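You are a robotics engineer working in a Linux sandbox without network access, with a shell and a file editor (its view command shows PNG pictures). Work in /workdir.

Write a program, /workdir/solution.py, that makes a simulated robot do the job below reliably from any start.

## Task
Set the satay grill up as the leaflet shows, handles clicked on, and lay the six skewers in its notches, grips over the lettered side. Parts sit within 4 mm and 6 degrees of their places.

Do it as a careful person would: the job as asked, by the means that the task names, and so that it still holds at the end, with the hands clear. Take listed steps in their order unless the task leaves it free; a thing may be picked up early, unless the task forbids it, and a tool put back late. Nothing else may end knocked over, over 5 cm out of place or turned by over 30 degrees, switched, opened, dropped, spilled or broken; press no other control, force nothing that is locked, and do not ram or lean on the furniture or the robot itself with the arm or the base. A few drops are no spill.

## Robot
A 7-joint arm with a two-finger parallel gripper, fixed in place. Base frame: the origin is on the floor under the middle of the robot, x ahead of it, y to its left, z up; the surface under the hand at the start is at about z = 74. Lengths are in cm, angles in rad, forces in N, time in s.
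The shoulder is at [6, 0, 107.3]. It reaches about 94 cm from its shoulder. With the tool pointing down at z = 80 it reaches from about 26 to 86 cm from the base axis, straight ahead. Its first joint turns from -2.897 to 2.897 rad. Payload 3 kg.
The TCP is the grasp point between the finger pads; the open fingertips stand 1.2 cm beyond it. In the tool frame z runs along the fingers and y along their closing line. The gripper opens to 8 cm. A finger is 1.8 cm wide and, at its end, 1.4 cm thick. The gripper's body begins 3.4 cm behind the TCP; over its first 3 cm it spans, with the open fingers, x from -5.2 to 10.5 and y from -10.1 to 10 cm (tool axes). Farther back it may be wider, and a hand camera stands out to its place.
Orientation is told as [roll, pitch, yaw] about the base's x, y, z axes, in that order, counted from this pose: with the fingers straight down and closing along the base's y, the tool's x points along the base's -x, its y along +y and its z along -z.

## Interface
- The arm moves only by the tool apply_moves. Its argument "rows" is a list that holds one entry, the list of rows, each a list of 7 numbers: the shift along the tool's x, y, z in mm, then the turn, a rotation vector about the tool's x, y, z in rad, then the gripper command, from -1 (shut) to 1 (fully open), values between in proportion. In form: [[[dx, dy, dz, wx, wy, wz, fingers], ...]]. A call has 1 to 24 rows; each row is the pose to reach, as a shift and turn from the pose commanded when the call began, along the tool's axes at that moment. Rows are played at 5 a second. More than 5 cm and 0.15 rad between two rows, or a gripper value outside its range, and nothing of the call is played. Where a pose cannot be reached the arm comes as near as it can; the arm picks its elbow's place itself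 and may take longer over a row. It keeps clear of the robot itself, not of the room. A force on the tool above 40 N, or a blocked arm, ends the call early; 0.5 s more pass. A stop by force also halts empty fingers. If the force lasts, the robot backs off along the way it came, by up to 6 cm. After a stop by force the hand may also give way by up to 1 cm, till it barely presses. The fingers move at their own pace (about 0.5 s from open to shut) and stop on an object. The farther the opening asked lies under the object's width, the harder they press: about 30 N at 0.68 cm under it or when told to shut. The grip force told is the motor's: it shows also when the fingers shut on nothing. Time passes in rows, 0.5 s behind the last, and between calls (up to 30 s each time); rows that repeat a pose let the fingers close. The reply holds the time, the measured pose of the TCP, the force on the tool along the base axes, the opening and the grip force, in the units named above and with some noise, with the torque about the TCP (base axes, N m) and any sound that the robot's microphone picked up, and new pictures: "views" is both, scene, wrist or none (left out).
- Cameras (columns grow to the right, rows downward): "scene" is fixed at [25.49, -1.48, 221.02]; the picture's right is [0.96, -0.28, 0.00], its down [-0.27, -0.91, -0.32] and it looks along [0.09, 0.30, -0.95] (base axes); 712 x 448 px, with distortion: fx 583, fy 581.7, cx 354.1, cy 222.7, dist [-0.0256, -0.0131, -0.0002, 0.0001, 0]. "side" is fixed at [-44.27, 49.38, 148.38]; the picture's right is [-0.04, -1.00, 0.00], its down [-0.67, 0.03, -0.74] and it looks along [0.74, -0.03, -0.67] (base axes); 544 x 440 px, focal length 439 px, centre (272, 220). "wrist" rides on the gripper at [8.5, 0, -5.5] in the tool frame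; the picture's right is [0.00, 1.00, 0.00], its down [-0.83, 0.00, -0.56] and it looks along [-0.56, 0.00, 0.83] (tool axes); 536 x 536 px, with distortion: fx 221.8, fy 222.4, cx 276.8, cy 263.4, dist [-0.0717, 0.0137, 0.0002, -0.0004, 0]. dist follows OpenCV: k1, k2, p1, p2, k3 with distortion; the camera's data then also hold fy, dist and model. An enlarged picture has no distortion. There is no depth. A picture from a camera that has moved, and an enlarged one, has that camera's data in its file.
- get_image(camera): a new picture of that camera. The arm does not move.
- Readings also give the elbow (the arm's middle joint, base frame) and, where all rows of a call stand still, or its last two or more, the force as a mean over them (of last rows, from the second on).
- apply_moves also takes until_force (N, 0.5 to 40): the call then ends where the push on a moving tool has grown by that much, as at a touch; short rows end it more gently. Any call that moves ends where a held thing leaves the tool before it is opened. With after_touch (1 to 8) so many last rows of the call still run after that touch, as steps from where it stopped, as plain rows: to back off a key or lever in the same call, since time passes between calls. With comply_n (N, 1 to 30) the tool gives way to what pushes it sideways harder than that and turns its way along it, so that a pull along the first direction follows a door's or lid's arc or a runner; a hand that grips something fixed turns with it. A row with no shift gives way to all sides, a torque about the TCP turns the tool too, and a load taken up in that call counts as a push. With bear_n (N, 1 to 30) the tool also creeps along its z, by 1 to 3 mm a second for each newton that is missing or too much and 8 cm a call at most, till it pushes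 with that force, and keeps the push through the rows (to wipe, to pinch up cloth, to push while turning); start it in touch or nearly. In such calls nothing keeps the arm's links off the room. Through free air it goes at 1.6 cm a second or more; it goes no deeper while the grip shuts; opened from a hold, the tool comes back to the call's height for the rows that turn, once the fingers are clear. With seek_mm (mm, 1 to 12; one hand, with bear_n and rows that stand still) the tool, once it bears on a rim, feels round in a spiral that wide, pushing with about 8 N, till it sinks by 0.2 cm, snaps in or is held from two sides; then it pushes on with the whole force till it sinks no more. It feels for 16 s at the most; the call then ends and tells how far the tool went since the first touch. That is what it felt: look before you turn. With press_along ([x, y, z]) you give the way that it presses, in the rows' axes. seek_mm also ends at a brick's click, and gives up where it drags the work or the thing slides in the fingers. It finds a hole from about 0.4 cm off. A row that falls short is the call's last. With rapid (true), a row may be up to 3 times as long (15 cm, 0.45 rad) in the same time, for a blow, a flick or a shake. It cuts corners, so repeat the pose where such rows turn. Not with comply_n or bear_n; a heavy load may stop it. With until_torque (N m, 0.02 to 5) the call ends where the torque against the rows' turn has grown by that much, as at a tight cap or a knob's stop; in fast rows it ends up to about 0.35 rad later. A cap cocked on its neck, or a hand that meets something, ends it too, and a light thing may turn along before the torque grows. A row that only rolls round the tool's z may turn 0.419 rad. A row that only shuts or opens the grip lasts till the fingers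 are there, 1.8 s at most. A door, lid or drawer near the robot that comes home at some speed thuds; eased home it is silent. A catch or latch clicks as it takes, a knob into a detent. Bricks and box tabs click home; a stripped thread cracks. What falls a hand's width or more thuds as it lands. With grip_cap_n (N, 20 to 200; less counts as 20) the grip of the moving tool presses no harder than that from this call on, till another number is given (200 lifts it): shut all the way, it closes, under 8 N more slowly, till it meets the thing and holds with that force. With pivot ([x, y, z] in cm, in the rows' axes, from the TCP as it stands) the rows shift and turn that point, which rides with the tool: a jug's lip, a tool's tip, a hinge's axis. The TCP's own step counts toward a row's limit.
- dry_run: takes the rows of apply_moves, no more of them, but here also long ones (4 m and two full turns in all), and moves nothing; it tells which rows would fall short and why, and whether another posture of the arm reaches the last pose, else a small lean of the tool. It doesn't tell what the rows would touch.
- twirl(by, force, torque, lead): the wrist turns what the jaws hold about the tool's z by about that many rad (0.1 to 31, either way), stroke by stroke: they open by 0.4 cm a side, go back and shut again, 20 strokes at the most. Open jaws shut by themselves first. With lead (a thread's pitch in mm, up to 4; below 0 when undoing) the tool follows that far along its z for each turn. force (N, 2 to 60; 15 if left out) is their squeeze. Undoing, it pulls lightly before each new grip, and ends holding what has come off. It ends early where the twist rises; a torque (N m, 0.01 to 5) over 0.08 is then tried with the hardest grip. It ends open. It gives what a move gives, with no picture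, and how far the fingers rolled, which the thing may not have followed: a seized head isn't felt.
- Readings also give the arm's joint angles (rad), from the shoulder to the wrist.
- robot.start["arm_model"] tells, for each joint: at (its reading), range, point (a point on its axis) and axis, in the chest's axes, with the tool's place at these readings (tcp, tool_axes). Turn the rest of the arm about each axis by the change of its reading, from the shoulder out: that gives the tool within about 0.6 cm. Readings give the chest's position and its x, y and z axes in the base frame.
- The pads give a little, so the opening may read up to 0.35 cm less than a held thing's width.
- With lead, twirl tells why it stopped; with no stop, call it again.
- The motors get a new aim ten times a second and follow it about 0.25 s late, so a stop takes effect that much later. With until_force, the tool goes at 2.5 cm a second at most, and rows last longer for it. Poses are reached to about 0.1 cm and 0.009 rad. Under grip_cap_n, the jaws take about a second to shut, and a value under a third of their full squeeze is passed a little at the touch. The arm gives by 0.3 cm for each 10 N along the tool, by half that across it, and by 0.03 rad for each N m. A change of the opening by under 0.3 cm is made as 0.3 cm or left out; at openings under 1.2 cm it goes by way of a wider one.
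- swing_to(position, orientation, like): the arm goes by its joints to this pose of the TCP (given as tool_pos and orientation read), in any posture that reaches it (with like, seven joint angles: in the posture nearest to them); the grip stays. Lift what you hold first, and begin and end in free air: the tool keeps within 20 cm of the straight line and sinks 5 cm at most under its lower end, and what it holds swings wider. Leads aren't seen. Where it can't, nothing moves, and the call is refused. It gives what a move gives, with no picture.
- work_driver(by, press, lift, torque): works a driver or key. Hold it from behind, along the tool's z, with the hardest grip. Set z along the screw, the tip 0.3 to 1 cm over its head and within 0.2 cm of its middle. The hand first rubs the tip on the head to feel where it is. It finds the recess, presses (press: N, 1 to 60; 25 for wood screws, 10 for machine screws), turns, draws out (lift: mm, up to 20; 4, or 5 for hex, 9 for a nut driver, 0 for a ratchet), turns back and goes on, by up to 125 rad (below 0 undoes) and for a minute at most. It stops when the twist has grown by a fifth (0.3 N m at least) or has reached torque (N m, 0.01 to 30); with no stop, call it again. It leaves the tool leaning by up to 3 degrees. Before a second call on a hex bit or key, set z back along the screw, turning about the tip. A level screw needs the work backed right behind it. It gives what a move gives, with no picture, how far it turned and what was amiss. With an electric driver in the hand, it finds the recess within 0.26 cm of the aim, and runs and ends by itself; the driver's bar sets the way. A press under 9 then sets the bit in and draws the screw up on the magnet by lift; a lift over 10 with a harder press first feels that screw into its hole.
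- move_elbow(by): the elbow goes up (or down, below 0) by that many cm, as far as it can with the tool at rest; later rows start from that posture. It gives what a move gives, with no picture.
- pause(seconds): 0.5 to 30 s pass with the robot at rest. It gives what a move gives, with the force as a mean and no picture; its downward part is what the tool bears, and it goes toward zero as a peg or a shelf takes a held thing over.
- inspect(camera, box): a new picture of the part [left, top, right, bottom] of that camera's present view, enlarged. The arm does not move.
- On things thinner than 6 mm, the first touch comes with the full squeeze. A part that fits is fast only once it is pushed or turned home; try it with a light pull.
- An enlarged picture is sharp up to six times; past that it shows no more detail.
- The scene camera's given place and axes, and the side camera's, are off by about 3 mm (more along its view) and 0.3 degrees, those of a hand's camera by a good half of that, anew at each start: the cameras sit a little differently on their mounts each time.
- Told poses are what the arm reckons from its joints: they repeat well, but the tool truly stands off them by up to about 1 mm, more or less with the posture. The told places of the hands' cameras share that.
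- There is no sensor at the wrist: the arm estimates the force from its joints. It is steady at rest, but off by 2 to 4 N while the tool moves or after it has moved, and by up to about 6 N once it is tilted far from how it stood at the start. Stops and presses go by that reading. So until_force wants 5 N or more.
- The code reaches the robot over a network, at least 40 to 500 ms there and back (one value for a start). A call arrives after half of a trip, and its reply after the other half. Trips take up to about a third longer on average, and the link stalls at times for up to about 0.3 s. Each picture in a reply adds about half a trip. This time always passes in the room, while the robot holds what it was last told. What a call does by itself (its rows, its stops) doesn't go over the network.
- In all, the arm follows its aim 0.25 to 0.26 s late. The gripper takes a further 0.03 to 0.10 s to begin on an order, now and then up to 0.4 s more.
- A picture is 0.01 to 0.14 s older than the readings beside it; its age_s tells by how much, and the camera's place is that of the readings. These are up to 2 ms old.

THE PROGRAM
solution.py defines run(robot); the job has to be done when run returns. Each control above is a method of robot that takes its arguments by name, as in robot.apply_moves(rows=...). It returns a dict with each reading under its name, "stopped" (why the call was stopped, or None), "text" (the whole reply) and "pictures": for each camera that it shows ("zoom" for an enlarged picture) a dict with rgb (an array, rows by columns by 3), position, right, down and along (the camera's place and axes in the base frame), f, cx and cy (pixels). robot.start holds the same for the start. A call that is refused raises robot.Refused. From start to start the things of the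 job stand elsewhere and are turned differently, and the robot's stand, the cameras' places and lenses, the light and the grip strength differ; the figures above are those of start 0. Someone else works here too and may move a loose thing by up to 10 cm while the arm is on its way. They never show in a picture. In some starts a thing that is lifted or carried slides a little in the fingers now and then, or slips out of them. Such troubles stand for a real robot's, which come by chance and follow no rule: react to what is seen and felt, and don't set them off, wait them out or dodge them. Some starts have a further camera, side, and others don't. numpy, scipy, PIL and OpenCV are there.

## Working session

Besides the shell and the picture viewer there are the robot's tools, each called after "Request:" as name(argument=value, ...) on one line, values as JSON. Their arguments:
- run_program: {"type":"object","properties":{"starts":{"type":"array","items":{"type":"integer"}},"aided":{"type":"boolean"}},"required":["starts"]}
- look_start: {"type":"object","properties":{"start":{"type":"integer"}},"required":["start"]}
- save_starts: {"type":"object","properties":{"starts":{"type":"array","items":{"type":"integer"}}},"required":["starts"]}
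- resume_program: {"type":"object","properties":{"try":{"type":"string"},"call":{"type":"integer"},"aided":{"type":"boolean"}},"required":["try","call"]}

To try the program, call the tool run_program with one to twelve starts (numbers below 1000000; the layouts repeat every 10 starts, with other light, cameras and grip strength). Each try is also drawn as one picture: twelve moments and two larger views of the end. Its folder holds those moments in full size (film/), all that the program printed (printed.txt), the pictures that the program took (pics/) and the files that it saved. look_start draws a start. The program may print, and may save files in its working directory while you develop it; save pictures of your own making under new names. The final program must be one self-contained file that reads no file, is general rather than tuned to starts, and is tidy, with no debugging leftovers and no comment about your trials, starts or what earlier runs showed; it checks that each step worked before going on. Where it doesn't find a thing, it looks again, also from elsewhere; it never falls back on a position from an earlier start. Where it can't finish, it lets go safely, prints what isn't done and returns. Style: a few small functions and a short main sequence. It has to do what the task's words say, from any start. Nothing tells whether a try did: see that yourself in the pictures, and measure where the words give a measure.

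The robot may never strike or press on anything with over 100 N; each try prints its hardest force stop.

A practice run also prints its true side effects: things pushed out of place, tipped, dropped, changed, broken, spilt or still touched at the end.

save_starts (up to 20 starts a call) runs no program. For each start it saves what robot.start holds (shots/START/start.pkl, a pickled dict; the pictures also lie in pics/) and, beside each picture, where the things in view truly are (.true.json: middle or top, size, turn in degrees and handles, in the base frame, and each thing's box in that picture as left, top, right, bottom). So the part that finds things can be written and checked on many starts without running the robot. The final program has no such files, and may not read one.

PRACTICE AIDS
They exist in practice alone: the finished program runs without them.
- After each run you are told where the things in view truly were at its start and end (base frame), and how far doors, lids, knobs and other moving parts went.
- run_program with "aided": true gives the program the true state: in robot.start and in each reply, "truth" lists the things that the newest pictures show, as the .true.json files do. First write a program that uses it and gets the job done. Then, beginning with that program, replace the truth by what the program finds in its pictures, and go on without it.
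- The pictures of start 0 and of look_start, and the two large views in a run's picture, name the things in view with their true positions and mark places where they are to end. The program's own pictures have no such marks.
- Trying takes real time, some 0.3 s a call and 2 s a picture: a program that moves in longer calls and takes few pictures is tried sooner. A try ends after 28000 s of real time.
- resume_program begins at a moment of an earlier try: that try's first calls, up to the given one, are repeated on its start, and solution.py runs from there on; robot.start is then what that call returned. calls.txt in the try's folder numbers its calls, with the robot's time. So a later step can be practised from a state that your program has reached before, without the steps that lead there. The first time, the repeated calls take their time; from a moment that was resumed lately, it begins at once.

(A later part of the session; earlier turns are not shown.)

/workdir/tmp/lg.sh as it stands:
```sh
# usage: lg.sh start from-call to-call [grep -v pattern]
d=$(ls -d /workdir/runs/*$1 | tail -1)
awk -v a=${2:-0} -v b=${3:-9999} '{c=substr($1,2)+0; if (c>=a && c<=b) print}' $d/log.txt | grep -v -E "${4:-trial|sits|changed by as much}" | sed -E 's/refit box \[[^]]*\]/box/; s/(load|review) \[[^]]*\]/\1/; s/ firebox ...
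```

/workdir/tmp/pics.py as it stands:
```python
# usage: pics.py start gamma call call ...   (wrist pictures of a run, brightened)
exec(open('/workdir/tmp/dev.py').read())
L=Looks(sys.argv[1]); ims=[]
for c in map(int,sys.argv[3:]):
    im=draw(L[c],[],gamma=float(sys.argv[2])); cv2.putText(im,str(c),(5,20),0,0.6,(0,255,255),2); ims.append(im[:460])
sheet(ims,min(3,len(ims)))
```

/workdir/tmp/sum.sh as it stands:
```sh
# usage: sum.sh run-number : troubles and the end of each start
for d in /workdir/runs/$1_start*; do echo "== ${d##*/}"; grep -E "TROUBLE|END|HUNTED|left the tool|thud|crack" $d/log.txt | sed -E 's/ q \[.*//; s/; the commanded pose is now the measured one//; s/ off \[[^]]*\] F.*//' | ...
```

Request:
run_program(starts=[95,102,104,105,106,107,108,109,110,111,112,113], aided=true)

```text
start 95: the program ran to its end; ended at 714 s after 512 calls; force stops 0; side effects: sg skewer0 broken; picture: runs/050_start95/film.png
truly, at the start (base frame, cm): grill firebox middle [47.7, 41.4, 79.1], turned -40.0 degrees; fire grate middle [31.5, 60.9, 76.2], turned 46.0 degrees; charcoal log middle [5.0, 70.5, 75.7], turned -13.0 degrees; charcoal log middle [19.4, 74.0, 75.7], turned -112.0 degrees; charcoal log middle [51.3, 59.7, 75.7], turned -41.0 degrees; charcoal log middle [44.1, 78.2, 75.7], turned -141.0 degrees; notched rail middle [33.6, 29.8, 76.3], turned -44.0 degrees; notched rail middle [36.6, 33.0, 76.3], turned -44.0 degrees; shrimp skewer middle [60.2, 1.9, 75.5], turned 45.0 degrees; vegetable skewer middle [74.5, 16.4, 75.6], turned 45.0 degrees; shrimp skewer middle [63.8, 5.5, 75.5], turned 45.0 degrees; shrimp skewer middle [67.3, 9.2, 75.5], turned 45.0 degrees; vegetable skewer middle [82.7, 22.6, 75.4], turned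 -103.0 degrees; shrimp skewer middle [70.9, 12.8, 75.5], turned 45.0 degrees; grill handle middle [9.2, 56.0, 75.2], turned 76.0 degrees; grill handle middle [18.1, 43.9, 75.2], turned 54.0 degrees
truly, at the end (base frame, cm): grill firebox middle [47.7, 41.4, 79.1], turned -40.0 degrees; fire grate middle [47.8, 41.4, 80.4], turned -40.0 degrees; charcoal log middle [40.7, 47.5, 80.5], turned -40.0 degrees; charcoal log middle [44.8, 43.9, 80.5], turned 140.0 degrees; charcoal log middle [54.9, 35.4, 80.5], turned -40.0 degrees; charcoal log middle [50.6, 38.9, 80.5], turned 140.0 degrees; notched rail middle [43.8, 36.5, 84.0], turned 140.0 degrees; notched rail middle [51.9, 46.2, 84.0], turned 140.0 degrees; shrimp skewer middle [45.3, 25.2, 75.6], turned 89.0 degrees; vegetable skewer middle [51.5, 35.3, 85.0], turned -40.0 degrees; shrimp skewer middle [37.6, 46.7, 85.0], turned -40.0 degrees; shrimp skewer middle [44.6, 41.1, 85.0], turned -40.0 degrees; vegetable skewer middle [41.1, 44.0, 85.0], turned -40.0 degrees; shrimp skewer middle [47.9, 38.1, 85.0], turned -40.0 degrees; grill handle middle [60.2, 31.0, 81.7], turned -40.0 degrees; grill handle middle [35.2, 51.9, 81.7], turned -40.0 degrees
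Trying again: the arm was stopped on its way (stopped in row 13: the held thing left the tool; the commanded pose is now the measured one)
Trying again: the arm was stopped on its way (stopped in row 6: the held thing left the tool; the commanded pose is now the measured one)
Trying again: the fingers met something beside the shrimp skewer
Trying again: the arm was stopped on its way (stopped in row 7: the held thing left the tool; the commanded pose is now the measured one)
Trying again: no shrimp skewer can be reached
Trying again: no shrimp skewer can be reached
Trying again: no shrimp skewer can be reached
Stopped: no shrimp skewer can be reached. Not in place: shrimp skewer

start 102: the program ran to its end; ended at 769 s after 529 calls; force stops 0; side effects: none; picture: runs/050_start102/film.png
truly, at the start (base frame, cm): grill firebox middle [46.8, 34.4, 79.1], turned -51.0 degrees; fire grate middle [28.2, 53.8, 76.2], turned 49.0 degrees; charcoal log middle [5.3, 55.6, 75.7], turned -61.0 degrees; charcoal log middle [43.1, 79.4, 75.7], turned -140.0 degrees; charcoal log middle [37.4, 74.4, 75.7], turned -138.0 degrees; charcoal log middle [58.0, 48.3, 75.7], turned 3.0 degrees; notched rail middle [37.1, 17.5, 76.3], turned -50.0 degrees; notched rail middle [40.5, 20.3, 76.3], turned -50.0 degrees; shrimp skewer middle [58.3, -5.4, 75.1], turned -142.0 degrees; vegetable skewer middle [75.6, 11.9, 75.6], turned 40.0 degrees; shrimp skewer middle [63.8, 2.1, 75.5], turned 40.0 degrees; shrimp skewer middle [67.7, 5.4, 75.5], turned 40.0 degrees; vegetable skewer middle [72.3, 37.4, 74.8], turned -136.0 degrees; shrimp skewer middle [71.7, 8.6, 75.5], turned 40.0 degrees; grill handle middle [16.0, 39.3, 75.2], turned 79.0 degrees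; grill handle middle [17.9, 60.5, 75.2], turned 118.0 degrees
truly, at the end (base frame, cm): grill firebox middle [46.8, 34.4, 79.1], turned -51.0 degrees; fire grate middle [46.9, 34.3, 80.4], turned -51.0 degrees; charcoal log middle [41.1, 41.7, 80.5], turned -51.0 degrees; charcoal log middle [49.3, 31.3, 80.5], turned 129.0 degrees; charcoal log middle [44.4, 37.4, 80.5], turned 129.0 degrees; charcoal log middle [52.6, 27.1, 80.5], turned -51.0 degrees; notched rail middle [42.0, 30.4, 84.0], turned 129.0 degrees; notched rail middle [51.9, 38.2, 84.0], turned 129.0 degrees; shrimp skewer middle [52.1, 24.1, 85.0], turned -52.0 degrees; vegetable skewer middle [40.9, 38.2, 85.0], turned -52.0 degrees; shrimp skewer middle [38.0, 41.7, 85.0], turned -52.0 degrees; shrimp skewer middle [43.7, 34.7, 85.0], turned -52.0 degrees; vegetable skewer middle [49.3, 27.6, 85.0], turned -52.0 degrees; shrimp skewer middle [46.5, 31.2, 85.0], turned -51.0 degrees; grill handle middle [36.7, 47.1, 81.7], turned -51.0 degrees; grill handle middle [57.0, 21.6, 81.7], turned 128.0 degrees

start 104: the program ran to its end; ended at 623 s after 465 calls; force stops 0; side effects: none; picture: runs/050_start104/film.png
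truly, at the start (base frame, cm): grill firebox middle [58.7, 22.5, 79.1], turned -41.0 degrees; fire grate middle [37.7, 39.0, 76.2], turned 48.0 degrees; charcoal log middle [16.9, 55.0, 75.7], turned -80.0 degrees; charcoal log middle [42.0, 71.8, 75.7], turned -67.0 degrees; charcoal log middle [33.5, 63.1, 75.7], turned 123.0 degrees; charcoal log middle [29.2, 50.2, 75.7], turned -68.0 degrees; notched rail middle [42.2, 8.3, 76.3], turned -49.0 degrees; notched rail middle [45.5, 11.2, 76.3], turned -49.0 degrees; shrimp skewer middle [61.3, -14.3, 75.2], turned -135.0 degrees; vegetable skewer middle [82.6, -1.9, 75.6], turned 45.0 degrees; shrimp skewer middle [71.8, -12.7, 75.5], turned 45.0 degrees; shrimp skewer middle [75.4, -9.1, 75.5], turned 45.0 degrees; vegetable skewer middle [86.2, 1.7, 75.6], turned 45.0 degrees; shrimp skewer middle [79.0, -5.5, 75.5], turned 45.0 degrees; grill handle middle [13.9, 40.1, 75.2], turned -78.0 degrees; grill handle middle [25.9, 24.2, 75.2], turned -106.0 degrees
truly, at the end (base frame, cm): grill firebox middle [58.7, 22.5, 79.1], turned -41.0 degrees; fire grate middle [58.7, 22.5, 80.4], turned 139.0 degrees; charcoal log middle [65.8, 16.5, 80.5], turned -40.0 degrees; charcoal log middle [61.7, 20.1, 80.5], turned -41.0 degrees; charcoal log middle [55.9, 25.0, 80.5], turned 139.0 degrees; charcoal log middle [51.6, 28.6, 80.5], turned -41.0 degrees; notched rail middle [54.5, 17.8, 84.0], turned 139.0 degrees; notched rail middle [62.9, 27.2, 84.0], turned 139.0 degrees; shrimp skewer middle [48.6, 28.1, 85.0], turned -41.0 degrees; vegetable skewer middle [52.0, 25.1, 85.0], turned -41.0 degrees; shrimp skewer middle [55.4, 22.1, 85.0], turned -41.0 degrees; shrimp skewer middle [58.8, 19.2, 85.0], turned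 -41.0 degrees; vegetable skewer middle [62.3, 16.4, 85.0], turned -41.0 degrees; shrimp skewer middle [65.7, 13.4, 85.0], turned -41.0 degrees; grill handle middle [71.0, 11.9, 81.7], turned -40.0 degrees; grill handle middle [46.4, 33.2, 81.7], turned 140.0 degrees
Trying again: the arm was stopped on its way (stopped in row 3: the held thing left the tool; the commanded pose is now the measured one)

start 105: the program ran to its end; ended at 650 s after 480 calls; force stops 0; side effects: none; picture: runs/050_start105/film.png
truly, at the start (base frame, cm): grill firebox middle [47.7, 41.4, 79.1], turned -40.0 degrees; fire grate middle [31.5, 60.9, 76.2], turned 46.0 degrees; charcoal log middle [5.0, 70.5, 75.7], turned -13.0 degrees; charcoal log middle [19.4, 74.0, 75.7], turned -112.0 degrees; charcoal log middle [51.2, 59.7, 75.7], turned -41.0 degrees; charcoal log middle [44.1, 78.2, 75.7], turned -141.0 degrees; notched rail middle [33.6, 29.8, 76.3], turned -44.0 degrees; notched rail middle [36.6, 33.0, 76.3], turned -44.0 degrees; shrimp skewer middle [60.2, 1.9, 75.5], turned 45.0 degrees; vegetable skewer middle [74.5, 16.4, 75.6], turned 45.0 degrees; shrimp skewer middle [63.8, 5.6, 75.5], turned 45.0 degrees; shrimp skewer middle [67.3, 9.2, 75.5], turned 45.0 degrees; vegetable skewer middle [82.7, 22.6, 75.4], turned -103.0 degrees; shrimp skewer middle [70.9, 12.8, 75.5], turned 45.0 degrees; grill handle middle [9.2, 56.0, 75.2], turned 76.0 degrees; grill handle middle [18.1, 43.9, 75.2], turned 54.0 degrees
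truly, at the end (base frame, cm): grill firebox middle [47.7, 41.4, 79.1], turned -40.0 degrees; fire grate middle [47.7, 41.4, 80.4], turned -40.0 degrees; charcoal log middle [40.4, 47.4, 80.5], turned -40.0 degrees; charcoal log middle [44.8, 43.9, 80.5], turned 140.0 degrees; charcoal log middle [54.9, 35.4, 80.5], turned -40.0 degrees; charcoal log middle [50.7, 39.0, 80.5], turned 140.0 degrees; notched rail middle [43.8, 36.5, 84.0], turned 140.0 degrees; notched rail middle [51.9, 46.2, 84.0], turned 140.0 degrees; shrimp skewer middle [37.6, 46.8, 85.0], turned -40.0 degrees; vegetable skewer middle [51.4, 35.2, 85.0], turned -40.0 degrees; shrimp skewer middle [44.5, 41.0, 85.0], turned -40.0 degrees; shrimp skewer middle [47.9, 38.0, 85.0], turned -40.0 degrees; vegetable skewer middle [41.1, 43.9, 85.0], turned -40.0 degrees; shrimp skewer middle [54.8, 32.3, 85.0], turned -40.0 degrees; grill handle middle [60.2, 31.0, 81.7], turned -40.0 degrees; grill handle middle [35.2, 51.9, 81.7], turned -41.0 degrees

start 106: the program ran to its end; ended at 1067 s after 590 calls; force stops 0; side effects: none; picture: runs/050_start106/film.png
truly, at the start (base frame, cm): grill firebox middle [41.5, 40.5, 79.1], turned -42.0 degrees; fire grate middle [22.1, 59.9, 76.2], turned 45.0 degrees; charcoal log middle [3.5, 70.9, 75.7], turned -31.0 degrees; charcoal log middle [16.2, 75.3, 75.7], turned -101.0 degrees; charcoal log middle [37.6, 74.4, 75.7], turned -124.0 degrees; charcoal log middle [25.2, 83.9, 75.7], turned 138.0 degrees; notched rail middle [26.3, 30.0, 76.3], turned -47.0 degrees; notched rail middle [29.5, 33.0, 76.3], turned -47.0 degrees; shrimp skewer middle [50.6, 1.2, 75.2], turned 38.0 degrees; vegetable skewer middle [67.2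, 19.7, 75.6], turned 47.0 degrees; shrimp skewer middle [56.7, 8.5, 75.5], turned 47.0 degrees; shrimp skewer middle [60.2, 12.2, 75.5], turned 47.0 degrees; vegetable skewer middle [62.1, 40.7, 74.8], turned -116.0 degrees; shrimp skewer middle [63.7, 15.9, 75.5], turned 47.0 degrees; grill handle middle [2.3, 54.5, 75.2], turned 54.0 degrees; grill handle middle [10.6, 44.1, 75.2], turned 67.0 degrees
truly, at the end (base frame, cm): grill firebox middle [41.5, 40.5, 79.1], turned -42.0 degrees; fire grate middle [41.5, 40.4, 80.4], turned -42.0 degrees; charcoal log middle [34.5, 46.8, 80.5], turned -42.0 degrees; charcoal log middle [48.4, 34.2, 80.5], turned 138.0 degrees; charcoal log middle [38.7, 43.1, 80.5], turned 138.0 degrees; charcoal log middle [44.4, 37.9, 80.5], turned 137.0 degrees; notched rail middle [37.3, 35.8, 84.0], turned 138.0 degrees; notched rail middle [45.8, 45.1, 84.0], turned 138.0 degrees; shrimp skewer middle [31.5, 46.2, 85.0], turned -42.0 degrees; vegetable skewer middle [35.0, 43.3, 85.0], turned -42.0 degrees; shrimp skewer middle [38.3, 40.2, 85.0], turned -42.0 degrees; shrimp skewer middle [41.6, 37.2, 85.0], turned -42.0 degrees; vegetable skewer middle [44.9, 34.2, 85.0], turned -43.0 degrees; shrimp skewer middle [48.3, 31.2, 85.0], turned -42.0 degrees; grill handle middle [53.6, 29.5, 81.7], turned -42.0 degrees; grill handle middle [29.5, 51.5, 81.7], turned -43.0 degrees
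Trying again: the arm was stopped on its way (stopped in row 3: the held thing left the tool; the commanded pose is now the measured one)
Trying again: the rail does not go into its place

start 107: the program ran to its end; ended at 751 s after 462 calls; force stops 0; side effects: none; picture: runs/050_start107/film.png
truly, at the start (base frame, cm): grill firebox middle [41.3, 49.9, 79.1], turned -36.0 degrees; fire grate middle [19.9, 65.1, 76.2], turned 44.0 degrees; charcoal log middle [-0.3, 80.8, 75.7], turned 137.0 degrees; charcoal log middle [16.7, 78.6, 75.7], turned 50.0 degrees; charcoal log middle [45.9, 65.3, 75.7], turned -144.0 degrees; charcoal log middle [30.0, 83.1, 75.7], turned 132.0 degrees; notched rail middle [28.7, 35.7, 76.3], turned -45.0 degrees; notched rail middle [31.8, 38.8, 76.3], turned -45.0 degrees; shrimp skewer middle [46.1, 13.1, 74.7], turned 46.0 degrees; vegetable skewer middle [68.1, 29.3, 75.6], turned 51.0 degrees; shrimp skewer middle [58.3, 13.1, 75.5], turned -129.0 degrees; shrimp skewer middle [61.7, 21.4, 75.5], turned 51.0 degrees; vegetable skewer middle [74.7, 31.7, 75.6], turned -138.0 degrees; shrimp skewer middle [64.9, 25.4, 75.5], turned 51.0 degrees; grill handle middle [2.3, 64.5, 75.2], turned 83.0 degrees; grill handle middle [10.4, 48.2, 75.2], turned -137.0 degrees
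truly, at the end (base frame, cm): grill firebox middle [41.3, 49.9, 79.1], turned -36.0 degrees; fire grate middle [41.3, 49.9, 80.4], turned -37.0 degrees; charcoal log middle [48.8, 44.3, 80.5], turned 143.0 degrees; charcoal log middle [33.8, 55.4, 80.5], turned 143.0 degrees; charcoal log middle [38.2, 52.2, 80.5], turned 144.0 degrees; charcoal log middle [44.4, 47.6, 80.5], turned 144.0 degrees; notched rail middle [37.7, 44.7, 84.0], turned 144.0 degrees; notched rail middle [45.2, 54.9, 84.0], turned 143.0 degrees; shrimp skewer middle [30.9, 54.6, 85.0], turned -37.0 degrees; vegetable skewer middle [34.4, 51.8, 85.0], turned -36.0 degrees; shrimp skewer middle [38.2, 49.3, 85.0], turned -36.0 degrees; shrimp skewer middle [41.8, 46.6, 85.0], turned -37.0 degrees; vegetable skewer middle [45.4, 43.9, 85.0], turned -36.0 degrees; shrimp skewer middle [49.0, 41.2, 85.0], turned -37.0 degrees; grill handle middle [54.4, 40.2, 81.7], turned -35.0 degrees; grill handle middle [28.2, 59.5, 81.7], turned 144.0 degrees

start 108: the program ran to its end; ended at 767 s after 525 calls; force stops 0; side effects: none; picture: runs/050_start108/film.png
truly, at the start (base frame, cm): grill firebox middle [60.0, 15.6, 79.1], turned -94.0 degrees; fire grate middle [58.0, 41.7, 76.2], turned 0.0 degrees; charcoal log middle [49.2, 54.1, 75.7], turned 0.0 degrees; charcoal log middle [55.0, 53.1, 75.7], turned -2.0 degrees; charcoal log middle [62.1, 55.5, 75.7], turned -3.0 degrees; charcoal log middle [73.2, 54.8, 75.7], turned -147.0 degrees; notched rail middle [41.4, 18.1, 76.3], turned -98.0 degrees; notched rail middle [45.8, 17.5, 76.3], turned -98.0 degrees; shrimp skewer middle [40.8, -17.7, 75.5], turned -1.0 degrees; vegetable skewer middle [61.2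, -17.9, 75.6], turned -1.0 degrees; shrimp skewer middle [45.9, -17.7, 75.5], turned -1.0 degrees; shrimp skewer middle [51.0, -17.8, 75.5], turned -1.0 degrees; vegetable skewer middle [83.1, -12.5, 74.8], turned 163.0 degrees; shrimp skewer middle [56.1, -17.8, 75.5], turned -1.0 degrees; grill handle middle [57.9, 66.7, 75.2], turned 100.0 degrees; grill handle middle [40.5, 49.2, 75.2], turned 1.0 degrees
truly, at the end (base frame, cm): grill firebox middle [60.0, 15.6, 79.1], turned -94.0 degrees; fire grate middle [60.0, 15.6, 80.4], turned -94.0 degrees; charcoal log middle [60.7, 25.0, 80.5], turned -97.0 degrees; charcoal log middle [59.3, 6.2, 80.5], turned -94.0 degrees; charcoal log middle [60.2, 19.5, 80.5], turned -94.0 degrees; charcoal log middle [59.7, 11.7, 80.5], turned 87.0 degrees; notched rail middle [53.8, 16.0, 84.0], turned -94.0 degrees; notched rail middle [66.3, 15.3, 84.0], turned -94.0 degrees; shrimp skewer middle [58.4, 27.0, 85.0], turned -94.0 degrees; vegetable skewer middle [58.1, 22.5, 85.0], turned -94.0 degrees; shrimp skewer middle [57.9, 18.0, 85.0], turned -94.0 degrees; shrimp skewer middle [57.6, 13.5, 85.0], turned -94.0 degrees; vegetable skewer middle [57.2, 9.0, 85.0], turned -94.0 degrees; shrimp skewer middle [56.9, 4.5, 85.0], turned -94.0 degrees; grill handle middle [58.9, -0.7, 81.7], turned 85.0 degrees; grill handle middle [61.2, 31.8, 81.7], turned -94.0 degrees
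Trying again: the arm was stopped on its way (stopped in row 3: the held thing left the tool; the commanded pose is now the measured one)

start 109: the program ran to its end; ended at 746 s after 452 calls; force stops 0; side effects: none; picture: runs/050_start109/film.png
truly, at the start (base frame, cm): grill firebox middle [39.6, 45.7, 79.1], turned 137.0 degrees; fire grate middle [15.9, 58.4, 76.2], turned 41.0 degrees; charcoal log middle [-11.6, 60.9, 75.7], turned 38.0 degrees; charcoal log middle [-1.9, 75.0, 75.7], turned 41.0 degrees; charcoal log middle [35.2, 78.9, 75.7], turned 78.0 degrees; charcoal log middle [17.1, 80.9, 75.7], turned -49.0 degrees; notched rail middle [23.8, 24.9, 76.3], turned -44.0 degrees; notched rail middle [26.9, 28.0, 76.3], turned -44.0 degrees; shrimp skewer middle [46.9, 5.8, 75.5], turned 45.0 degrees; vegetable skewer middle [61.2, 20.3, 75.6], turned 45.0 degrees; shrimp skewer middle [50.5, 9.4, 75.5], turned 45.0 degrees; shrimp skewer middle [54.0, 13.0, 75.5], turned 45.0 degrees; vegetable skewer middle [75.8, 29.5, 74.9], turned 101.0 degrees; shrimp skewer middle [57.6, 16.7, 75.5], turned 45.0 degrees; grill handle middle [6.2, 63.3, 75.2], turned 143.0 degrees; grill handle middle [21.5, 41.7, 75.2], turned -137.0 degrees
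truly, at the end (base frame, cm): grill firebox middle [39.6, 45.7, 79.1], turned 137.0 degrees; fire grate middle [39.6, 45.8, 80.4], turned 137.0 degrees; charcoal log middle [46.4, 39.4, 80.5], turned 136.0 degrees; charcoal log middle [32.9, 52.2, 80.5], turned 137.0 degrees; charcoal log middle [36.8, 48.5, 80.5], turned 136.0 degrees; charcoal log middle [42.4, 43.1, 80.5], turned 137.0 degrees; notched rail middle [43.9, 50.4, 84.0], turned -43.0 degrees; notched rail middle [35.3, 41.1, 84.0], turned -43.0 degrees; shrimp skewer middle [49.3, 39.7, 85.0], turned 137.0 degrees; vegetable skewer middle [46.0, 42.7, 85.0], turned 137.0 degrees; shrimp skewer middle [42.8, 45.8, 85.0], turned 137.0 degrees; shrimp skewer middle [39.6, 48.9, 85.0], turned 137.0 degrees; vegetable skewer middle [36.4, 52.1, 85.0], turned 137.0 degrees; shrimp skewer middle [33.0, 55.2, 85.0], turned 137.0 degrees; grill handle middle [51.4, 34.5, 81.7], turned -44.0 degrees; grill handle middle [27.7, 56.9, 81.7], turned -44.0 degrees

start 110: the program ran to its end; ended at 678 s after 466 calls; force stops 0; side effects: none; picture: runs/050_start110/film.png
truly, at the start (base frame, cm): grill firebox middle [39.8, 41.1, 79.1], turned -46.0 degrees; fire grate middle [20.2, 57.0, 76.2], turned 46.0 degrees; charcoal log middle [9.3, 65.1, 75.7], turned 103.0 degrees; charcoal log middle [36.2, 80.6, 75.7], turned 87.0 degrees; charcoal log middle [12.3, 75.1, 75.7], turned -147.0 degrees; charcoal log middle [23.5, 80.1, 75.7], turned 25.0 degrees; notched rail middle [27.5, 29.0, 76.3], turned -41.0 degrees; notched rail middle [30.3, 32.3, 76.3], turned -41.0 degrees; shrimp skewer middle [47.5, 7.2, 75.4], turned -123.0 degrees; vegetable skewer middle [72.4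, 19.7, 75.6], turned -150.0 degrees; shrimp skewer middle [56.6, 9.7, 75.5], turned 45.0 degrees; shrimp skewer middle [60.2, 13.3, 75.5], turned 45.0 degrees; vegetable skewer middle [67.7, 38.6, 74.8], turned -143.0 degrees; shrimp skewer middle [63.8, 16.9, 75.5], turned 45.0 degrees; grill handle middle [-5.2, 65.8, 75.2], turned -88.0 degrees; grill handle middle [3.4, 53.8, 75.2], turned 150.0 degrees
truly, at the end (base frame, cm): grill firebox middle [39.8, 41.1, 79.1], turned -46.0 degrees; fire grate middle [39.8, 41.2, 80.4], turned -46.0 degrees; charcoal log middle [33.2, 47.8, 80.5], turned 134.0 degrees; charcoal log middle [42.4, 38.5, 80.5], turned 134.0 degrees; charcoal log middle [46.3, 34.4, 80.5], turned 134.0 degrees; charcoal log middle [37.0, 43.9, 80.5], turned -45.0 degrees; notched rail middle [35.2, 36.8, 84.0], turned 134.0 degrees; notched rail middle [44.3, 45.7, 84.0], turned 134.0 degrees; shrimp skewer middle [30.2, 47.5, 85.0], turned -45.0 degrees; vegetable skewer middle [33.3, 44.3, 85.0], turned -46.0 degrees; shrimp skewer middle [36.4, 41.0, 85.0], turned -46.0 degrees; shrimp skewer middle [39.6, 37.9, 85.0], turned -46.0 degrees; vegetable skewer middle [42.7, 34.6, 85.0], turned -45.0 degrees; shrimp skewer middle [45.9, 31.5, 85.0], turned -46.0 degrees; grill handle middle [51.2, 29.5, 81.7], turned -46.0 degrees; grill handle middle [28.4, 52.8, 81.7], turned 133.0 degrees

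start 111: the program ran to its end; ended at 674 s after 508 calls; force stops 0; side effects: none; picture: runs/050_start111/film.png
truly, at the start (base frame, cm): grill firebox middle [55.6, 33.3, 79.1], turned -47.0 degrees; fire grate middle [35.1, 54.7, 76.2], turned 60.0 degrees; charcoal log middle [18.4, 62.1, 75.7], turned -41.0 degrees; charcoal log middle [37.6, 77.8, 75.7], turned -71.0 degrees; charcoal log middle [22.8, 72.0, 75.7], turned 49.0 degrees; charcoal log middle [55.1, 50.7, 75.7], turned -134.0 degrees; notched rail middle [42.3, 22.3, 76.3], turned -46.0 degrees; notched rail middle [45.4, 25.4, 76.3], turned -46.0 degrees; shrimp skewer middle [64.1, -4.0, 75.1], turned -128.0 degrees; vegetable skewer middle [81.6, 13.4, 75.6], turned 45.0 degrees; shrimp skewer middle [70.7, 2.6, 75.5], turned 45.0 degrees; shrimp skewer middle [74.4, 6.2, 75.5], turned 45.0 degrees; vegetable skewer middle [86.1, 15.3, 75.6], turned -132.0 degrees; shrimp skewer middle [78.0, 9.8, 75.5], turned 45.0 degrees; grill handle middle [9.9, 56.2, 75.2], turned 31.0 degrees; grill handle middle [18.1, 44.9, 75.2], turned 59.0 degrees
truly, at the end (base frame, cm): grill firebox middle [55.6, 33.3, 79.1], turned -47.0 degrees; fire grate middle [55.6, 33.3, 80.4], turned -47.0 degrees; charcoal log middle [49.3, 40.2, 80.5], turned -48.0 degrees; charcoal log middle [58.1, 30.5, 80.5], turned -47.0 degrees; charcoal log middle [61.9, 26.4, 80.5], turned -48.0 degrees; charcoal log middle [53.1, 36.1, 80.5], turned 132.0 degrees; notched rail middle [51.0, 29.0, 84.0], turned 132.0 degrees; notched rail middle [60.3, 37.5, 84.0], turned 133.0 degrees; shrimp skewer middle [46.2, 40.0, 85.0], turned -47.0 degrees; vegetable skewer middle [58.5, 26.8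, 85.0], turned -47.0 degrees; shrimp skewer middle [52.3, 33.3, 85.0], turned -48.0 degrees; shrimp skewer middle [55.4, 30.1, 85.0], turned -47.0 degrees; vegetable skewer middle [49.3, 36.6, 85.0], turned -47.0 degrees; shrimp skewer middle [61.5, 23.5, 85.0], turned -47.0 degrees; grill handle middle [66.6, 21.3, 81.7], turned -48.0 degrees; grill handle middle [44.6, 45.3, 81.7], turned -48.0 degrees

start 112: the program ran to its end; ended at 883 s after 535 calls; force stops 0; side effects: none; picture: runs/050_start112/film.png
truly, at the start (base frame, cm): grill firebox middle [46.8, 34.4, 79.1], turned -51.0 degrees; fire grate middle [28.2, 53.8, 76.2], turned 49.0 degrees; charcoal log middle [5.3, 55.6, 75.7], turned -61.0 degrees; charcoal log middle [43.1, 79.4, 75.7], turned -140.0 degrees; charcoal log middle [37.4, 74.4, 75.7], turned -138.0 degrees; charcoal log middle [58.0, 48.3, 75.7], turned 3.0 degrees; notched rail middle [37.1, 17.5, 76.3], turned -50.0 degrees; notched rail middle [40.5, 20.3, 76.3], turned -50.0 degrees; shrimp skewer middle [58.3, -5.4, 75.1], turned -142.0 degrees; vegetable skewer middle [75.6, 11.9, 75.6], turned 40.0 degrees; shrimp skewer middle [63.8, 2.1, 75.5], turned 40.0 degrees; shrimp skewer middle [67.7, 5.4, 75.5], turned 40.0 degrees; vegetable skewer middle [72.3, 37.4, 74.8], turned -136.0 degrees; shrimp skewer middle [71.7, 8.6, 75.5], turned 40.0 degrees; grill handle middle [16.0, 39.3, 75.2], turned 79.0 degrees; grill handle middle [17.9, 60.5, 75.2], turned 118.0 degrees
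truly, at the end (base frame, cm): grill firebox middle [46.9, 34.4, 79.1], turned -51.0 degrees; fire grate middle [46.9, 34.4, 80.4], turned -52.0 degrees; charcoal log middle [41.0, 41.6, 80.5], turned -51.0 degrees; charcoal log middle [49.3, 31.3, 80.5], turned 129.0 degrees; charcoal log middle [44.5, 37.4, 80.5], turned 129.0 degrees; charcoal log middle [52.7, 27.1, 80.5], turned -51.0 degrees; notched rail middle [42.0, 30.4, 84.0], turned 129.0 degrees; notched rail middle [51.8, 38.3, 84.0], turned 129.0 degrees; shrimp skewer middle [52.0, 24.1, 85.0], turned -52.0 degrees; vegetable skewer middle [40.8, 38.2, 85.0], turned -51.0 degrees; shrimp skewer middle [37.8, 41.6, 85.0], turned -51.0 degrees; shrimp skewer middle [43.5, 34.6, 85.0], turned -51.0 degrees; vegetable skewer middle [49.2, 27.7, 85.0], turned -52.0 degrees; shrimp skewer middle [46.4, 31.1, 85.0], turned -51.0 degrees; grill handle middle [36.7, 47.1, 81.7], turned -51.0 degrees; grill handle middle [57.0, 21.6, 81.7], turned 128.0 degrees
Trying again: the arm was stopped on its way (stopped in row 3: the held thing left the tool; the commanded pose is now the measured one)

start 113: the program ran to its end; ended at 824 s after 478 calls; force stops 0; side effects: none; picture: runs/050_start113/film.png
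truly, at the start (base frame, cm): grill firebox middle [52.0, 14.6, 79.1], turned -92.0 degrees; fire grate middle [53.0, 41.7, 76.2], turned 0.0 degrees; charcoal log middle [44.5, 60.5, 75.7], turned -143.0 degrees; charcoal log middle [71.4, 32.0, 75.7], turned 77.0 degrees; charcoal log middle [56.3, 57.9, 75.7], turned -175.0 degrees; charcoal log middle [66.7, 57.7, 75.7], turned 74.0 degrees; notched rail middle [35.3, 18.3, 76.3], turned -91.0 degrees; notched rail middle [39.7, 18.2, 76.3], turned -91.0 degrees; shrimp skewer middle [36.0, -12.8, 75.5], turned 2.0 degrees; vegetable skewer middle [69.2, 13.7, 74.8], turned -163.0 degrees; shrimp skewer middle [42.3, -18.3, 75.5], turned -3.0 degrees; shrimp skewer middle [47.4, -18.5, 75.5], turned -3.0 degrees; vegetable skewer middle [60.3, -21.4, 75.6], turned 2.0 degrees; shrimp skewer middle [52.5, -18.7, 75.5], turned -3.0 degrees; grill handle middle [34.4, 48.6, 75.2], turned -21.0 degrees; grill handle middle [33.1, 63.1, 75.2], turned 53.0 degrees
truly, at the end (base frame, cm): grill firebox middle [52.0, 14.6, 79.1], turned -92.0 degrees; fire grate middle [52.1, 14.7, 80.4], turned -92.0 degrees; charcoal log middle [52.2, 24.0, 80.5], turned 88.0 degrees; charcoal log middle [51.7, 5.2, 80.5], turned -91.0 degrees; charcoal log middle [52.1, 18.6, 80.5], turned 88.0 degrees; charcoal log middle [51.9, 10.7, 80.5], turned -91.0 degrees; notched rail middle [45.7, 14.8, 84.0], turned -91.0 degrees; notched rail middle [58.3, 14.4, 84.0], turned -92.0 degrees; shrimp skewer middle [50.1, 25.8, 85.0], turned -91.0 degrees; vegetable skewer middle [49.4, 7.9, 85.0], turned -92.0 degrees; shrimp skewer middle [49.7, 16.9, 85.0], turned -91.0 degrees; shrimp skewer middle [49.5, 12.5, 85.0], turned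 -92.0 degrees; vegetable skewer middle [49.8, 21.4, 85.0], turned -91.0 degrees; shrimp skewer middle [49.4, 3.5, 85.0], turned -92.0 degrees; grill handle middle [52.5, 30.9, 81.7], turned -91.0 degrees; grill handle middle [51.6, -1.7, 81.7], turned -92.0 degrees
```

```bash
cd /workdir; sh tmp/sum.sh 050; python tmp/endstats.py 050
```

```text
== 050_start102
[526 767s] END worst 0.26 rail0 [0.3 0. 0.] a0 t0
== 050_start104
[323 443s] reply stopped in row 3: the held thing left the tool at [54.99 -8.16 81.16 134.68 -2.86 -180.]
[462 622s] END worst 0.17
== 050_start105
[477 649s] END worst 0.18 log4 [-0.1 0.1 0.] a0 t60
== 050_start106
[118 240s] reply stopped in row 3: the held thing left the tool at [-6.02 62.33 81.53 -121.56 -0.11 -180.]
[323 604s] TROUBLE the rail does not go into its place
[587 1063s] END worst 0.15
== 050_start107
[459 748s] END worst 0.22
== 050_start108
[211 345s] reply stopped in row 3: the held thing left the tool at [65.24 48.56 81.48 -65.01 0.17 -179.89]
[522 765s] END worst 0.16 log4 [0. 0. 0.] a1 t60
== 050_start109
[449 744s] END worst 0.24
== 050_start110
[463 677s] END worst 0.23
== 050_start111
[505 673s] END worst 0.17
== 050_start112
[183 327s] reply stopped in row 3: the held thing left the tool at [36.72 72.01 81.59 -48.68 0. -179.83]
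[532 880s] END worst 0.22
== 050_start113
[475 821s] END worst 0.21
== 050_start95
[352 483s] reply stopped in row 13: the held thing left the tool at [56.58 21.01 88.85 -81.97 0. -179.71]
[369 518s] reply stopped in row 6: the held thing left the tool at [51.54 25.41 89.79 -98.3 -4.3 -177.02]
[386 551s] TROUBLE the fingers met something beside the shrimp skewer
[424 597s] reply stopped in row 7: the held thing left the tool at [44.62 28.45 88.79 -124.71 0.17 -180.]
[508 710s] TROUBLE no shrimp skewer can be reached
[508 710s] TROUBLE no shrimp skewer can be reached
[508 710s] TROUBLE no shrimp skewer can be reached
[508 710s] TROUBLE no shrimp skewer can be reached
[509 714s] END worst 8.98 shri11 [-9. 0. 0.] a0 t0
0 handle -16,0 12 mean [-0.02  0.05  0.05 -0.25] sd [0.03 0.08 0.   0.72] max [0.08 0.15 0.05 1.  ]
1 handle 16,0 12 mean [ 0.04 -0.02  0.05 -0.25] sd [0.04 0.12 0.   0.72] max [0.11 0.21 0.05 1.  ]
2 grate 0,0 12 mean [ 0.01  0.01 -0.05 -0.17] sd [0.06 0.05 0.   0.37] max [0.14 0.1  0.05 1.  ]
3 log -9,0 12 mean [-0.05  0.01 -0.   -0.5 ] sd [0.06 0.1  0.   0.87] max [0.15 0.17 0.   3.  ]
4 log 9,0 12 mean [ 0.05 -0.04 -0.    0.  ] sd [0.04 0.08 0.   0.58] max [0.13 0.18 0.   1.  ]
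5 log -4,0 12 mean [ 0.05  0.02 -0.   -0.  ] sd [0.07 0.05 0.   0.41] max [0.15 0.08 0.   1.  ]
6 log 4,0 12 mean [-0.04 -0.01 -0.    0.  ] sd [0.08 0.08 0.   0.58] max [0.22 0.16 0.   1.  ]
7 rail 0,-6 12 mean [0.04 0.03 0.   0.  ] sd [0.08 0.04 0.   0.41] max [0.16 0.11 0.   1.  ]
8 rail 0,6 12 mean [ 0.07  0.01  0.   -0.08] sd [0.13 0.05 0.   0.28] max [0.26 0.11 0.   1.  ]
9 vegeta -7,0 12 mean [ 0.02  0.06 -0.05  0.  ] sd [0.05 0.1  0.   0.41] max [0.13 0.23 0.05 1.  ]
10 shrimp -11,0 12 mean [ 0.02  0.03 -0.05  0.  ] sd [0.07 0.09 0.   0.58] max [0.12 0.17 0.05 1.  ]
11 shrimp -2,0 12 mean [ 0.03  0.04 -0.05 -0.08] sd [0.05 0.1  0.   0.49] max [0.11 0.18 0.05 1.  ]
12 vegeta 7,0 12 mean [ 0.02  0.03 -0.05 -0.17] sd [0.07 0.08 0.   0.55] max [0.15 0.17 0.05 1.  ]
13 shrimp 2,0 12 mean [ 0.01  0.03 -0.05 -0.08] sd [0.06 0.07 0.   0.28] max [0.14 0.15 0.05 1.  ]
14 shrimp 11,0 11 mean [ 0.02  0.03 -0.05 -0.27] sd [0.07 0.09 0.   0.45] max [0.14 0.19 0.05 1.  ]
```

```bash
cd /workdir; W=200 sh tmp/lg.sh 050_start95 335 512 "trial|sits|changed by as much|finds|review|box" | head -90; grep -h "pinch.*skewer" runs/050_start*/log.txt | awk '{print $7, $8}' | sort | uniq -c | sort -k2 | awk '{printf "%s:%s(%s) ", $2,$3,$1}'
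```

```text
[339] PLAN shrimp skewer [58.42 3.47 75.37 135.18 0.62 0.01] grip [-11. 0. 0.65 0. 0. 0.] 3.000 None
[342] locate [58.39 3.56 75.44 134.97 0. 0.01] s=0.99 n=91 err=[0.1 0.1 -0.1 0.] shrimp skewer
[344] locate [58.39 3.54 75.47 135. -0.03 0.01] s=0.98 n=76 err=[0. 0.1 0. 0.] shrimp skewer
[350] pinch shrimp skewer 0.020 1.260 16.300
[352] reply stopped in row 13: the held thing left the tool at [56.58 21.01 88.85 -81.97 0. -179.71] off [1.43 -28.98 -0.05 0. -0. -0.78] F [-1.1, 0.8, 0.5]
[352] TROUBLE the arm was stopped on its way (stopped in row 13: the held thing left the tool)
[359] seen [57.03 22.78 75.31 100.81 7.93 -0.21] s=0.97 n=191 err=[-0.2 0. -0.4 -0.2] tilt=8 shrimp skewer
[359] PLAN shrimp skewer [57.03 22.78 75.31 100.81 7.93 -0.21] grip [-11. 0. 0.65 0. 0. 0.] 3.000 None
[362] locate [56.99 22.87 75.32 100.78 8.06 -0.21] s=0.94 n=80 err=[-0.1 0.1 -0.4 -0.2] tilt=8 shrimp skewer
[364] locate [56.99 22.87 75.35 100.84 7.95 -0.2] s=0.92 n=68 err=[-0.1 0.1 -0.4 -0.2] tilt=8 shrimp skewer
[367] pinch shrimp skewer 0.071 1.260 16.500
[369] reply stopped in row 6: the held thing left the tool at [51.54 25.41 89.79 -98.3 -4.3 -177.02] off [-1.32 -24.49 -0.93 0.07 0.06 -0.56] F [-0.1, 1.0, 0.7]
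[369] TROUBLE the arm was stopped on its way (stopped in row 6: the held thing left the tool)
[376] seen [55.65 23.49 74.79 63.75 0.13 0.02] s=0.97 n=170 err=[-0.2 0. 0.1 -0.2] shrimp skewer
[376] PLAN shrimp skewer [55.65 23.49 74.79 63.75 0.13 0.02] grip [-10.2 0. 0.84 0. 15. 0.] 2.200 None
[379] locate [55.65 23.54 74.79 63.81 0.12 0.02] s=1.00 n=78 err=[-0.2 0. 0.1 -0.2] shrimp skewer
[381] locate [55.67 23.6 74.76 63.79 -0.42 0.02] s=0.99 n=66 err=[-0.1 0. 0.1 -0.2] shrimp skewer
[386] TROUBLE the fingers met something beside the shrimp skewer
[386] PLAN shrimp skewer [62.01 7.14 75.35 135.07 0.71 0.01] grip [-11. 0. 0.65 0. 0. 0.] 3.000 None
[389] locate [61.98 7.1 75.42 135.03 -0.02 0.01] s=1.00 n=89 err=[0. 0.2 -0.1 0.] shrimp skewer
[391] locate [62. 7.11 75.45 135.04 -0.09 0.01] s=0.97 n=70 err=[0. 0.1 0. 0.] shrimp skewer
[397] pinch shrimp skewer -0.035 1.260 18.100
[401] load s=0.69 n=44 err=[0. 0. 0. 0.1] tilt=1 shrimp skewer moved [-0.02 0.05 0. -0.04 -0.1 0.]
[403] load s=0.76 n=44 err=[0. 0. -0.1 -0.2] shrimp skewer moved [-0.01 0.02 0. 0.07 -0.09 0.]
[408] load s=0.76 n=42 err=[0.1 0. 0. 0.] shrimp skewer moved [0.02 -0.02 0. 0.05 -0.03 0.]
[408] lowered 0.052
[413] PLAN shrimp skewer [55.67 23.6 74.76 63.79 -0.42 0.02] grip [-10.2 0. 0.65 0. 0. 0.] 1.750 None
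[416] locate [55.67 23.58 74.72 63.71 -0.44 0.02] s=0.99 n=91 err=[-0.1 0. 0. -0.3] shrimp skewer
[418] locate [55.7 23.68 74.64 63.82 -1.23 0.02] s=0.95 n=78 err=[0. 0. -0.1 -0.2] shrimp skewer
[422] pinch shrimp skewer 0.181 1.220 12.700
[424] reply stopped in row 7: the held thing left the tool at [44.62 28.45 88.79 -124.71 0.17 -180.] off [1.63 -8.2 0.17 -0. -0. -0.09] F [-1.8, 0.7, -0.1]
[424] TROUBLE the arm was stopped on its way (stopped in row 7: the held thing left the tool)
[431] seen [47.59 24.95 75.32 -1.66 6.56 -0.11] s=0.88 n=205 err=[-4.7 0.2 -0.3 179.3] tilt=173 shrimp skewer
[431] PLAN shrimp skewer [47.59 24.95 75.32 -1.66 6.56 -0.11] grip [-10.2 0. 0.65 0. 0. 0.] 3.000 None
[435] locate [47.71 25.02 75.29 -1.64 6.52 -0.1] s=0.87 n=90 err=[-4.8 0.1 -0.3 179.4] tilt=173 shrimp skewer
[437] locate [48.44 25.01 74.76 -1.92 0.58 0.01] s=0.92 n=40 err=[-5.6 0.1 -0.8 179.1] tilt=173 shrimp skewer
[437] PLAN shrimp skewer [65.62 10.78 75.36 134.92 0.67 -0.01] grip [-11. 0. 0.65 0. 0. 0.] 3.000 None
[440] locate [65.6 10.75 75.41 134.95 0.18 -0.01] s=0.99 n=91 err=[-0.1 0.1 -0.1 -0.1] shrimp skewer
[442] locate [65.58 10.79 75.45 134.99 0.19 -0.02] s=0.98 n=70 err=[-0.1 0.1 0. 0.] shrimp skewer
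[446] pinch shrimp skewer -0.005 1.260 18.800
[449] load s=0.59 n=44 err=[0. 0. -0.1 -0.4] shrimp skewer moved [0. 0.02 0. -0.31 -0.05 0.]
[451] load s=0.72 n=46 err=[0. 0. 0. -0.3] shrimp skewer moved [-0.05 0. 0. 0.14 -0.12 0.]
[456] load s=0.83 n=42 err=[-0.1 0. 0. -0.3] shrimp skewer moved [0. 0.03 0. -0.02 -0.03 0.]
[456] lowered -0.020
[461] PLAN vegetable skewer [72.7 17.97 75.65 135.05 0.78 -0.02] grip [-11. 0. 0.65 0. 0. 0.] 3.000 None
[464] locate [72.86 17.97 75.68 135. 0.4 -0.02] s=0.99 n=89 err=[-0.1 0. 0.1 0.] vegetable skewer
[466] locate [72.83 17.99 75.69 134.97 0.05 -0.02] s=1.00 n=64 err=[-0.1 0.1 0.1 0.] vegetable skewer
[470] pinch vegetable skewer 0.058 1.300 18.400
[473] load s=0.85 n=44 err=[-0.1 0. 0.6 -0.2] tilt=3 vegetable skewer moved [0.01 0.03 0. -0.08 -0.06 0.]
[475] load s=0.81 n=44 err=[-0.1 0. 0.6 -0.2] tilt=3 vegetable skewer moved [-0.02 -0.01 0. -0.09 -0.09 0.]
[479] load s=0.93 n=42 err=[-0.2 0. 0.1 -0.2] vegetable skewer moved [-0.03 0.01 0. -0.04 -0.05 0.]
[479] lowered 0.023
[484] PLAN shrimp skewer [69.09 14.4 75.64 135.02 0.14 -0.01] grip [-11. 0. 0.65 0. 0. 0.] 3.000 None
[487] locate [69.26 14.33 75.63 135.03 0.13 -0.02] s=1.00 n=91 err=[-0.2 0.1 0.1 0.] shrimp skewer
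[489] locate [69.23 14.33 75.62 135.04 -0.27 -0.02] s=0.98 n=74 err=[-0.1 0.1 0.1 0.] shrimp skewer
[495] pinch shrimp skewer -0.036 1.260 17.300
[498] load s=0.71 n=44 err=[0.1 -0.1 0.1 -0.1] shrimp skewer moved [0.01 0.02 0. -0.27 -0.02 0.]
[500] load s=0.74 n=44 err=[0. -0.1 0.2 0.] tilt=1 shrimp skewer moved [0. -0.01 0. 0.05 -0.03 0.]
[503] load s=0.90 n=42 err=[0. 0. 0. 0.1] shrimp skewer moved [-0.03 0.01 0. 0.01 -0.05 0.]
[503] lowered 0.037
[508] TROUBLE no shrimp skewer can be reached
[508] TROUBLE no shrimp skewer can be reached
[508] TROUBLE no shrimp skewer can be reached
[508] TROUBLE no shrimp skewer can be reached
[509] END worst 8.98 shri11 [-9. 0. 0.] a0 t0
1.220:12.700(1) 1.260:15.100(1) 1.260:15.500(1) 1.260:16.300(1) 1.260:16.500(1) 1.260:17.300(1) 1.260:18.100(1) 1.260:18.800(1) 1.270:12.100(1) 1.270:12.200(1) 1.270:12.300(1) 1.270:12.400(1) 1.270:12.900(1) 1.270:13.800(1) 1.280:10.400(1) 1.280:10.600(1) 1.280:10.900(1) 1.280:11.200(1) 1.280:11.400(1) 1.280:11.500(1) 1.280:11.700(1) 1.280:11.800(1) 1.280:11.900(1) 1.280:12.600(1) 1.280:12.700(2) 1.280:12.800(1) 1.280:12.900(1) 1.290:10.300(1) 1.290:10.500(1) 1.290:10.700(1) 1.290:10.800(2) 1.290:11.200(1) 1.290:11.500(1) 1.290:13.100(1) 1.290:14.900(1) 1.290:15.300(1) 1.290:15.500(1) 1.290:16.000(1) 1.290:17.500(1) 1.290:9.500(1) 1.300:10.300(1) 1.300:10.400(2) 1.300:10.500(1) 1.300:10.800(2) 1.300:11.000(1) 1.300:12.000(2) 1.300:12.200(1) 1.300:12.300(2) 1.300:12.600(1) 1.300:12.800(1) 1.300:15.300(1) 1.300:15.500(1) 1.300:16.800(1) 1.300:18.400(1) 1.300:8.900(1) 1.300:9.200(1) 1.300:9.300(1) 1.310:10.700(1) 1.310:12.200(1) 1.310:12.800(1) 1.310:14.200(1) 1.320:10.500(1) 1.320:10.600(2) 1.320:12.100(1) 1.320:12.600(1) 1.320:13.000(1) 1.320:13.500(1) 1.320:14.900(1) 1.330:10.300(1) 1.330:10.700(1) 1.330:11.300(1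) 1.330:11.600(1) 
```

```bash
cd /workdir; python tmp/pics.py 050_start95 0.7 344 359 364 376 381 418 431 435 437; grep -h -E "^\[(35[0-3]|36[7-9]|38[2-6]|42[2-4]) " runs/050_start95/log.txt | cut -c1-330
```

```text
[350 478s] pinch shrimp skewer 0.020 1.260 16.300
[352 483s] reply stopped in row 13: the held thing left the tool; the commanded pose is now the measured one at [56.58 21.01 88.85 -81.97 0. -179.71] off [1.43 -28.98 -0.05 0. -0. -0.78] F [-1.1, 0.8, 0.5] q [0.87 0.31 -0.47 2.23 0.23 0.64 -1.48]
[352 483s] TROUBLE the arm was stopped on its way (stopped in row 13: the held thing left the tool; the commanded pose is now the measured one)
[367 514s] pinch shrimp skewer 0.071 1.260 16.500
[369 518s] reply stopped in row 6: the held thing left the tool; the commanded pose is now the measured one at [51.54 25.41 89.79 -98.3 -4.3 -177.02] off [-1.32 -24.49 -0.93 0.07 0.06 -0.56] F [-0.1, 1.0, 0.7] q [1.16 0.24 -0.62 2.32 0.08 0.64 -0.95]
[369 518s] TROUBLE the arm was stopped on its way (stopped in row 6: the held thing left the tool; the commanded pose is now the measured one)
[386 551s] reply stopped in row 5: the force on the tool changed by as much as was asked; the commanded pose now lies on the row's line, as far along as the tool got at [51.25 14.47 75.94 -116.29 -14.61 -180.] off [0.04 -0.07 -0.42 -0. 0. 0.] F [-2.2, 1.0, 1.4] q [0.97 0.59 -0.55 2.31 0.28 0.55 -0.9]
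[386 551s] TROUBLE the fingers met something beside the shrimp skewer
[386 551s] PLAN shrimp skewer [62.01 7.14 75.35 135.07 0.71 0.01] grip [-11. 0. 0.65 0. 0. 0.] 3.000 None
[422 594s] pinch shrimp skewer 0.181 1.220 12.700
[424 597s] reply stopped in row 7: the held thing left the tool; the commanded pose is now the measured one at [44.62 28.45 88.79 -124.71 0.17 -180.] off [1.63 -8.2 0.17 -0. -0. -0.09] F [-1.8, 0.7, -0.1] q [1.05 0.13 -0.41 2.47 0.1 0.56 -0.4]
[424 597s] TROUBLE the arm was stopped on its way (stopped in row 7: the held thing left the tool; the commanded pose is now the measured one)
```

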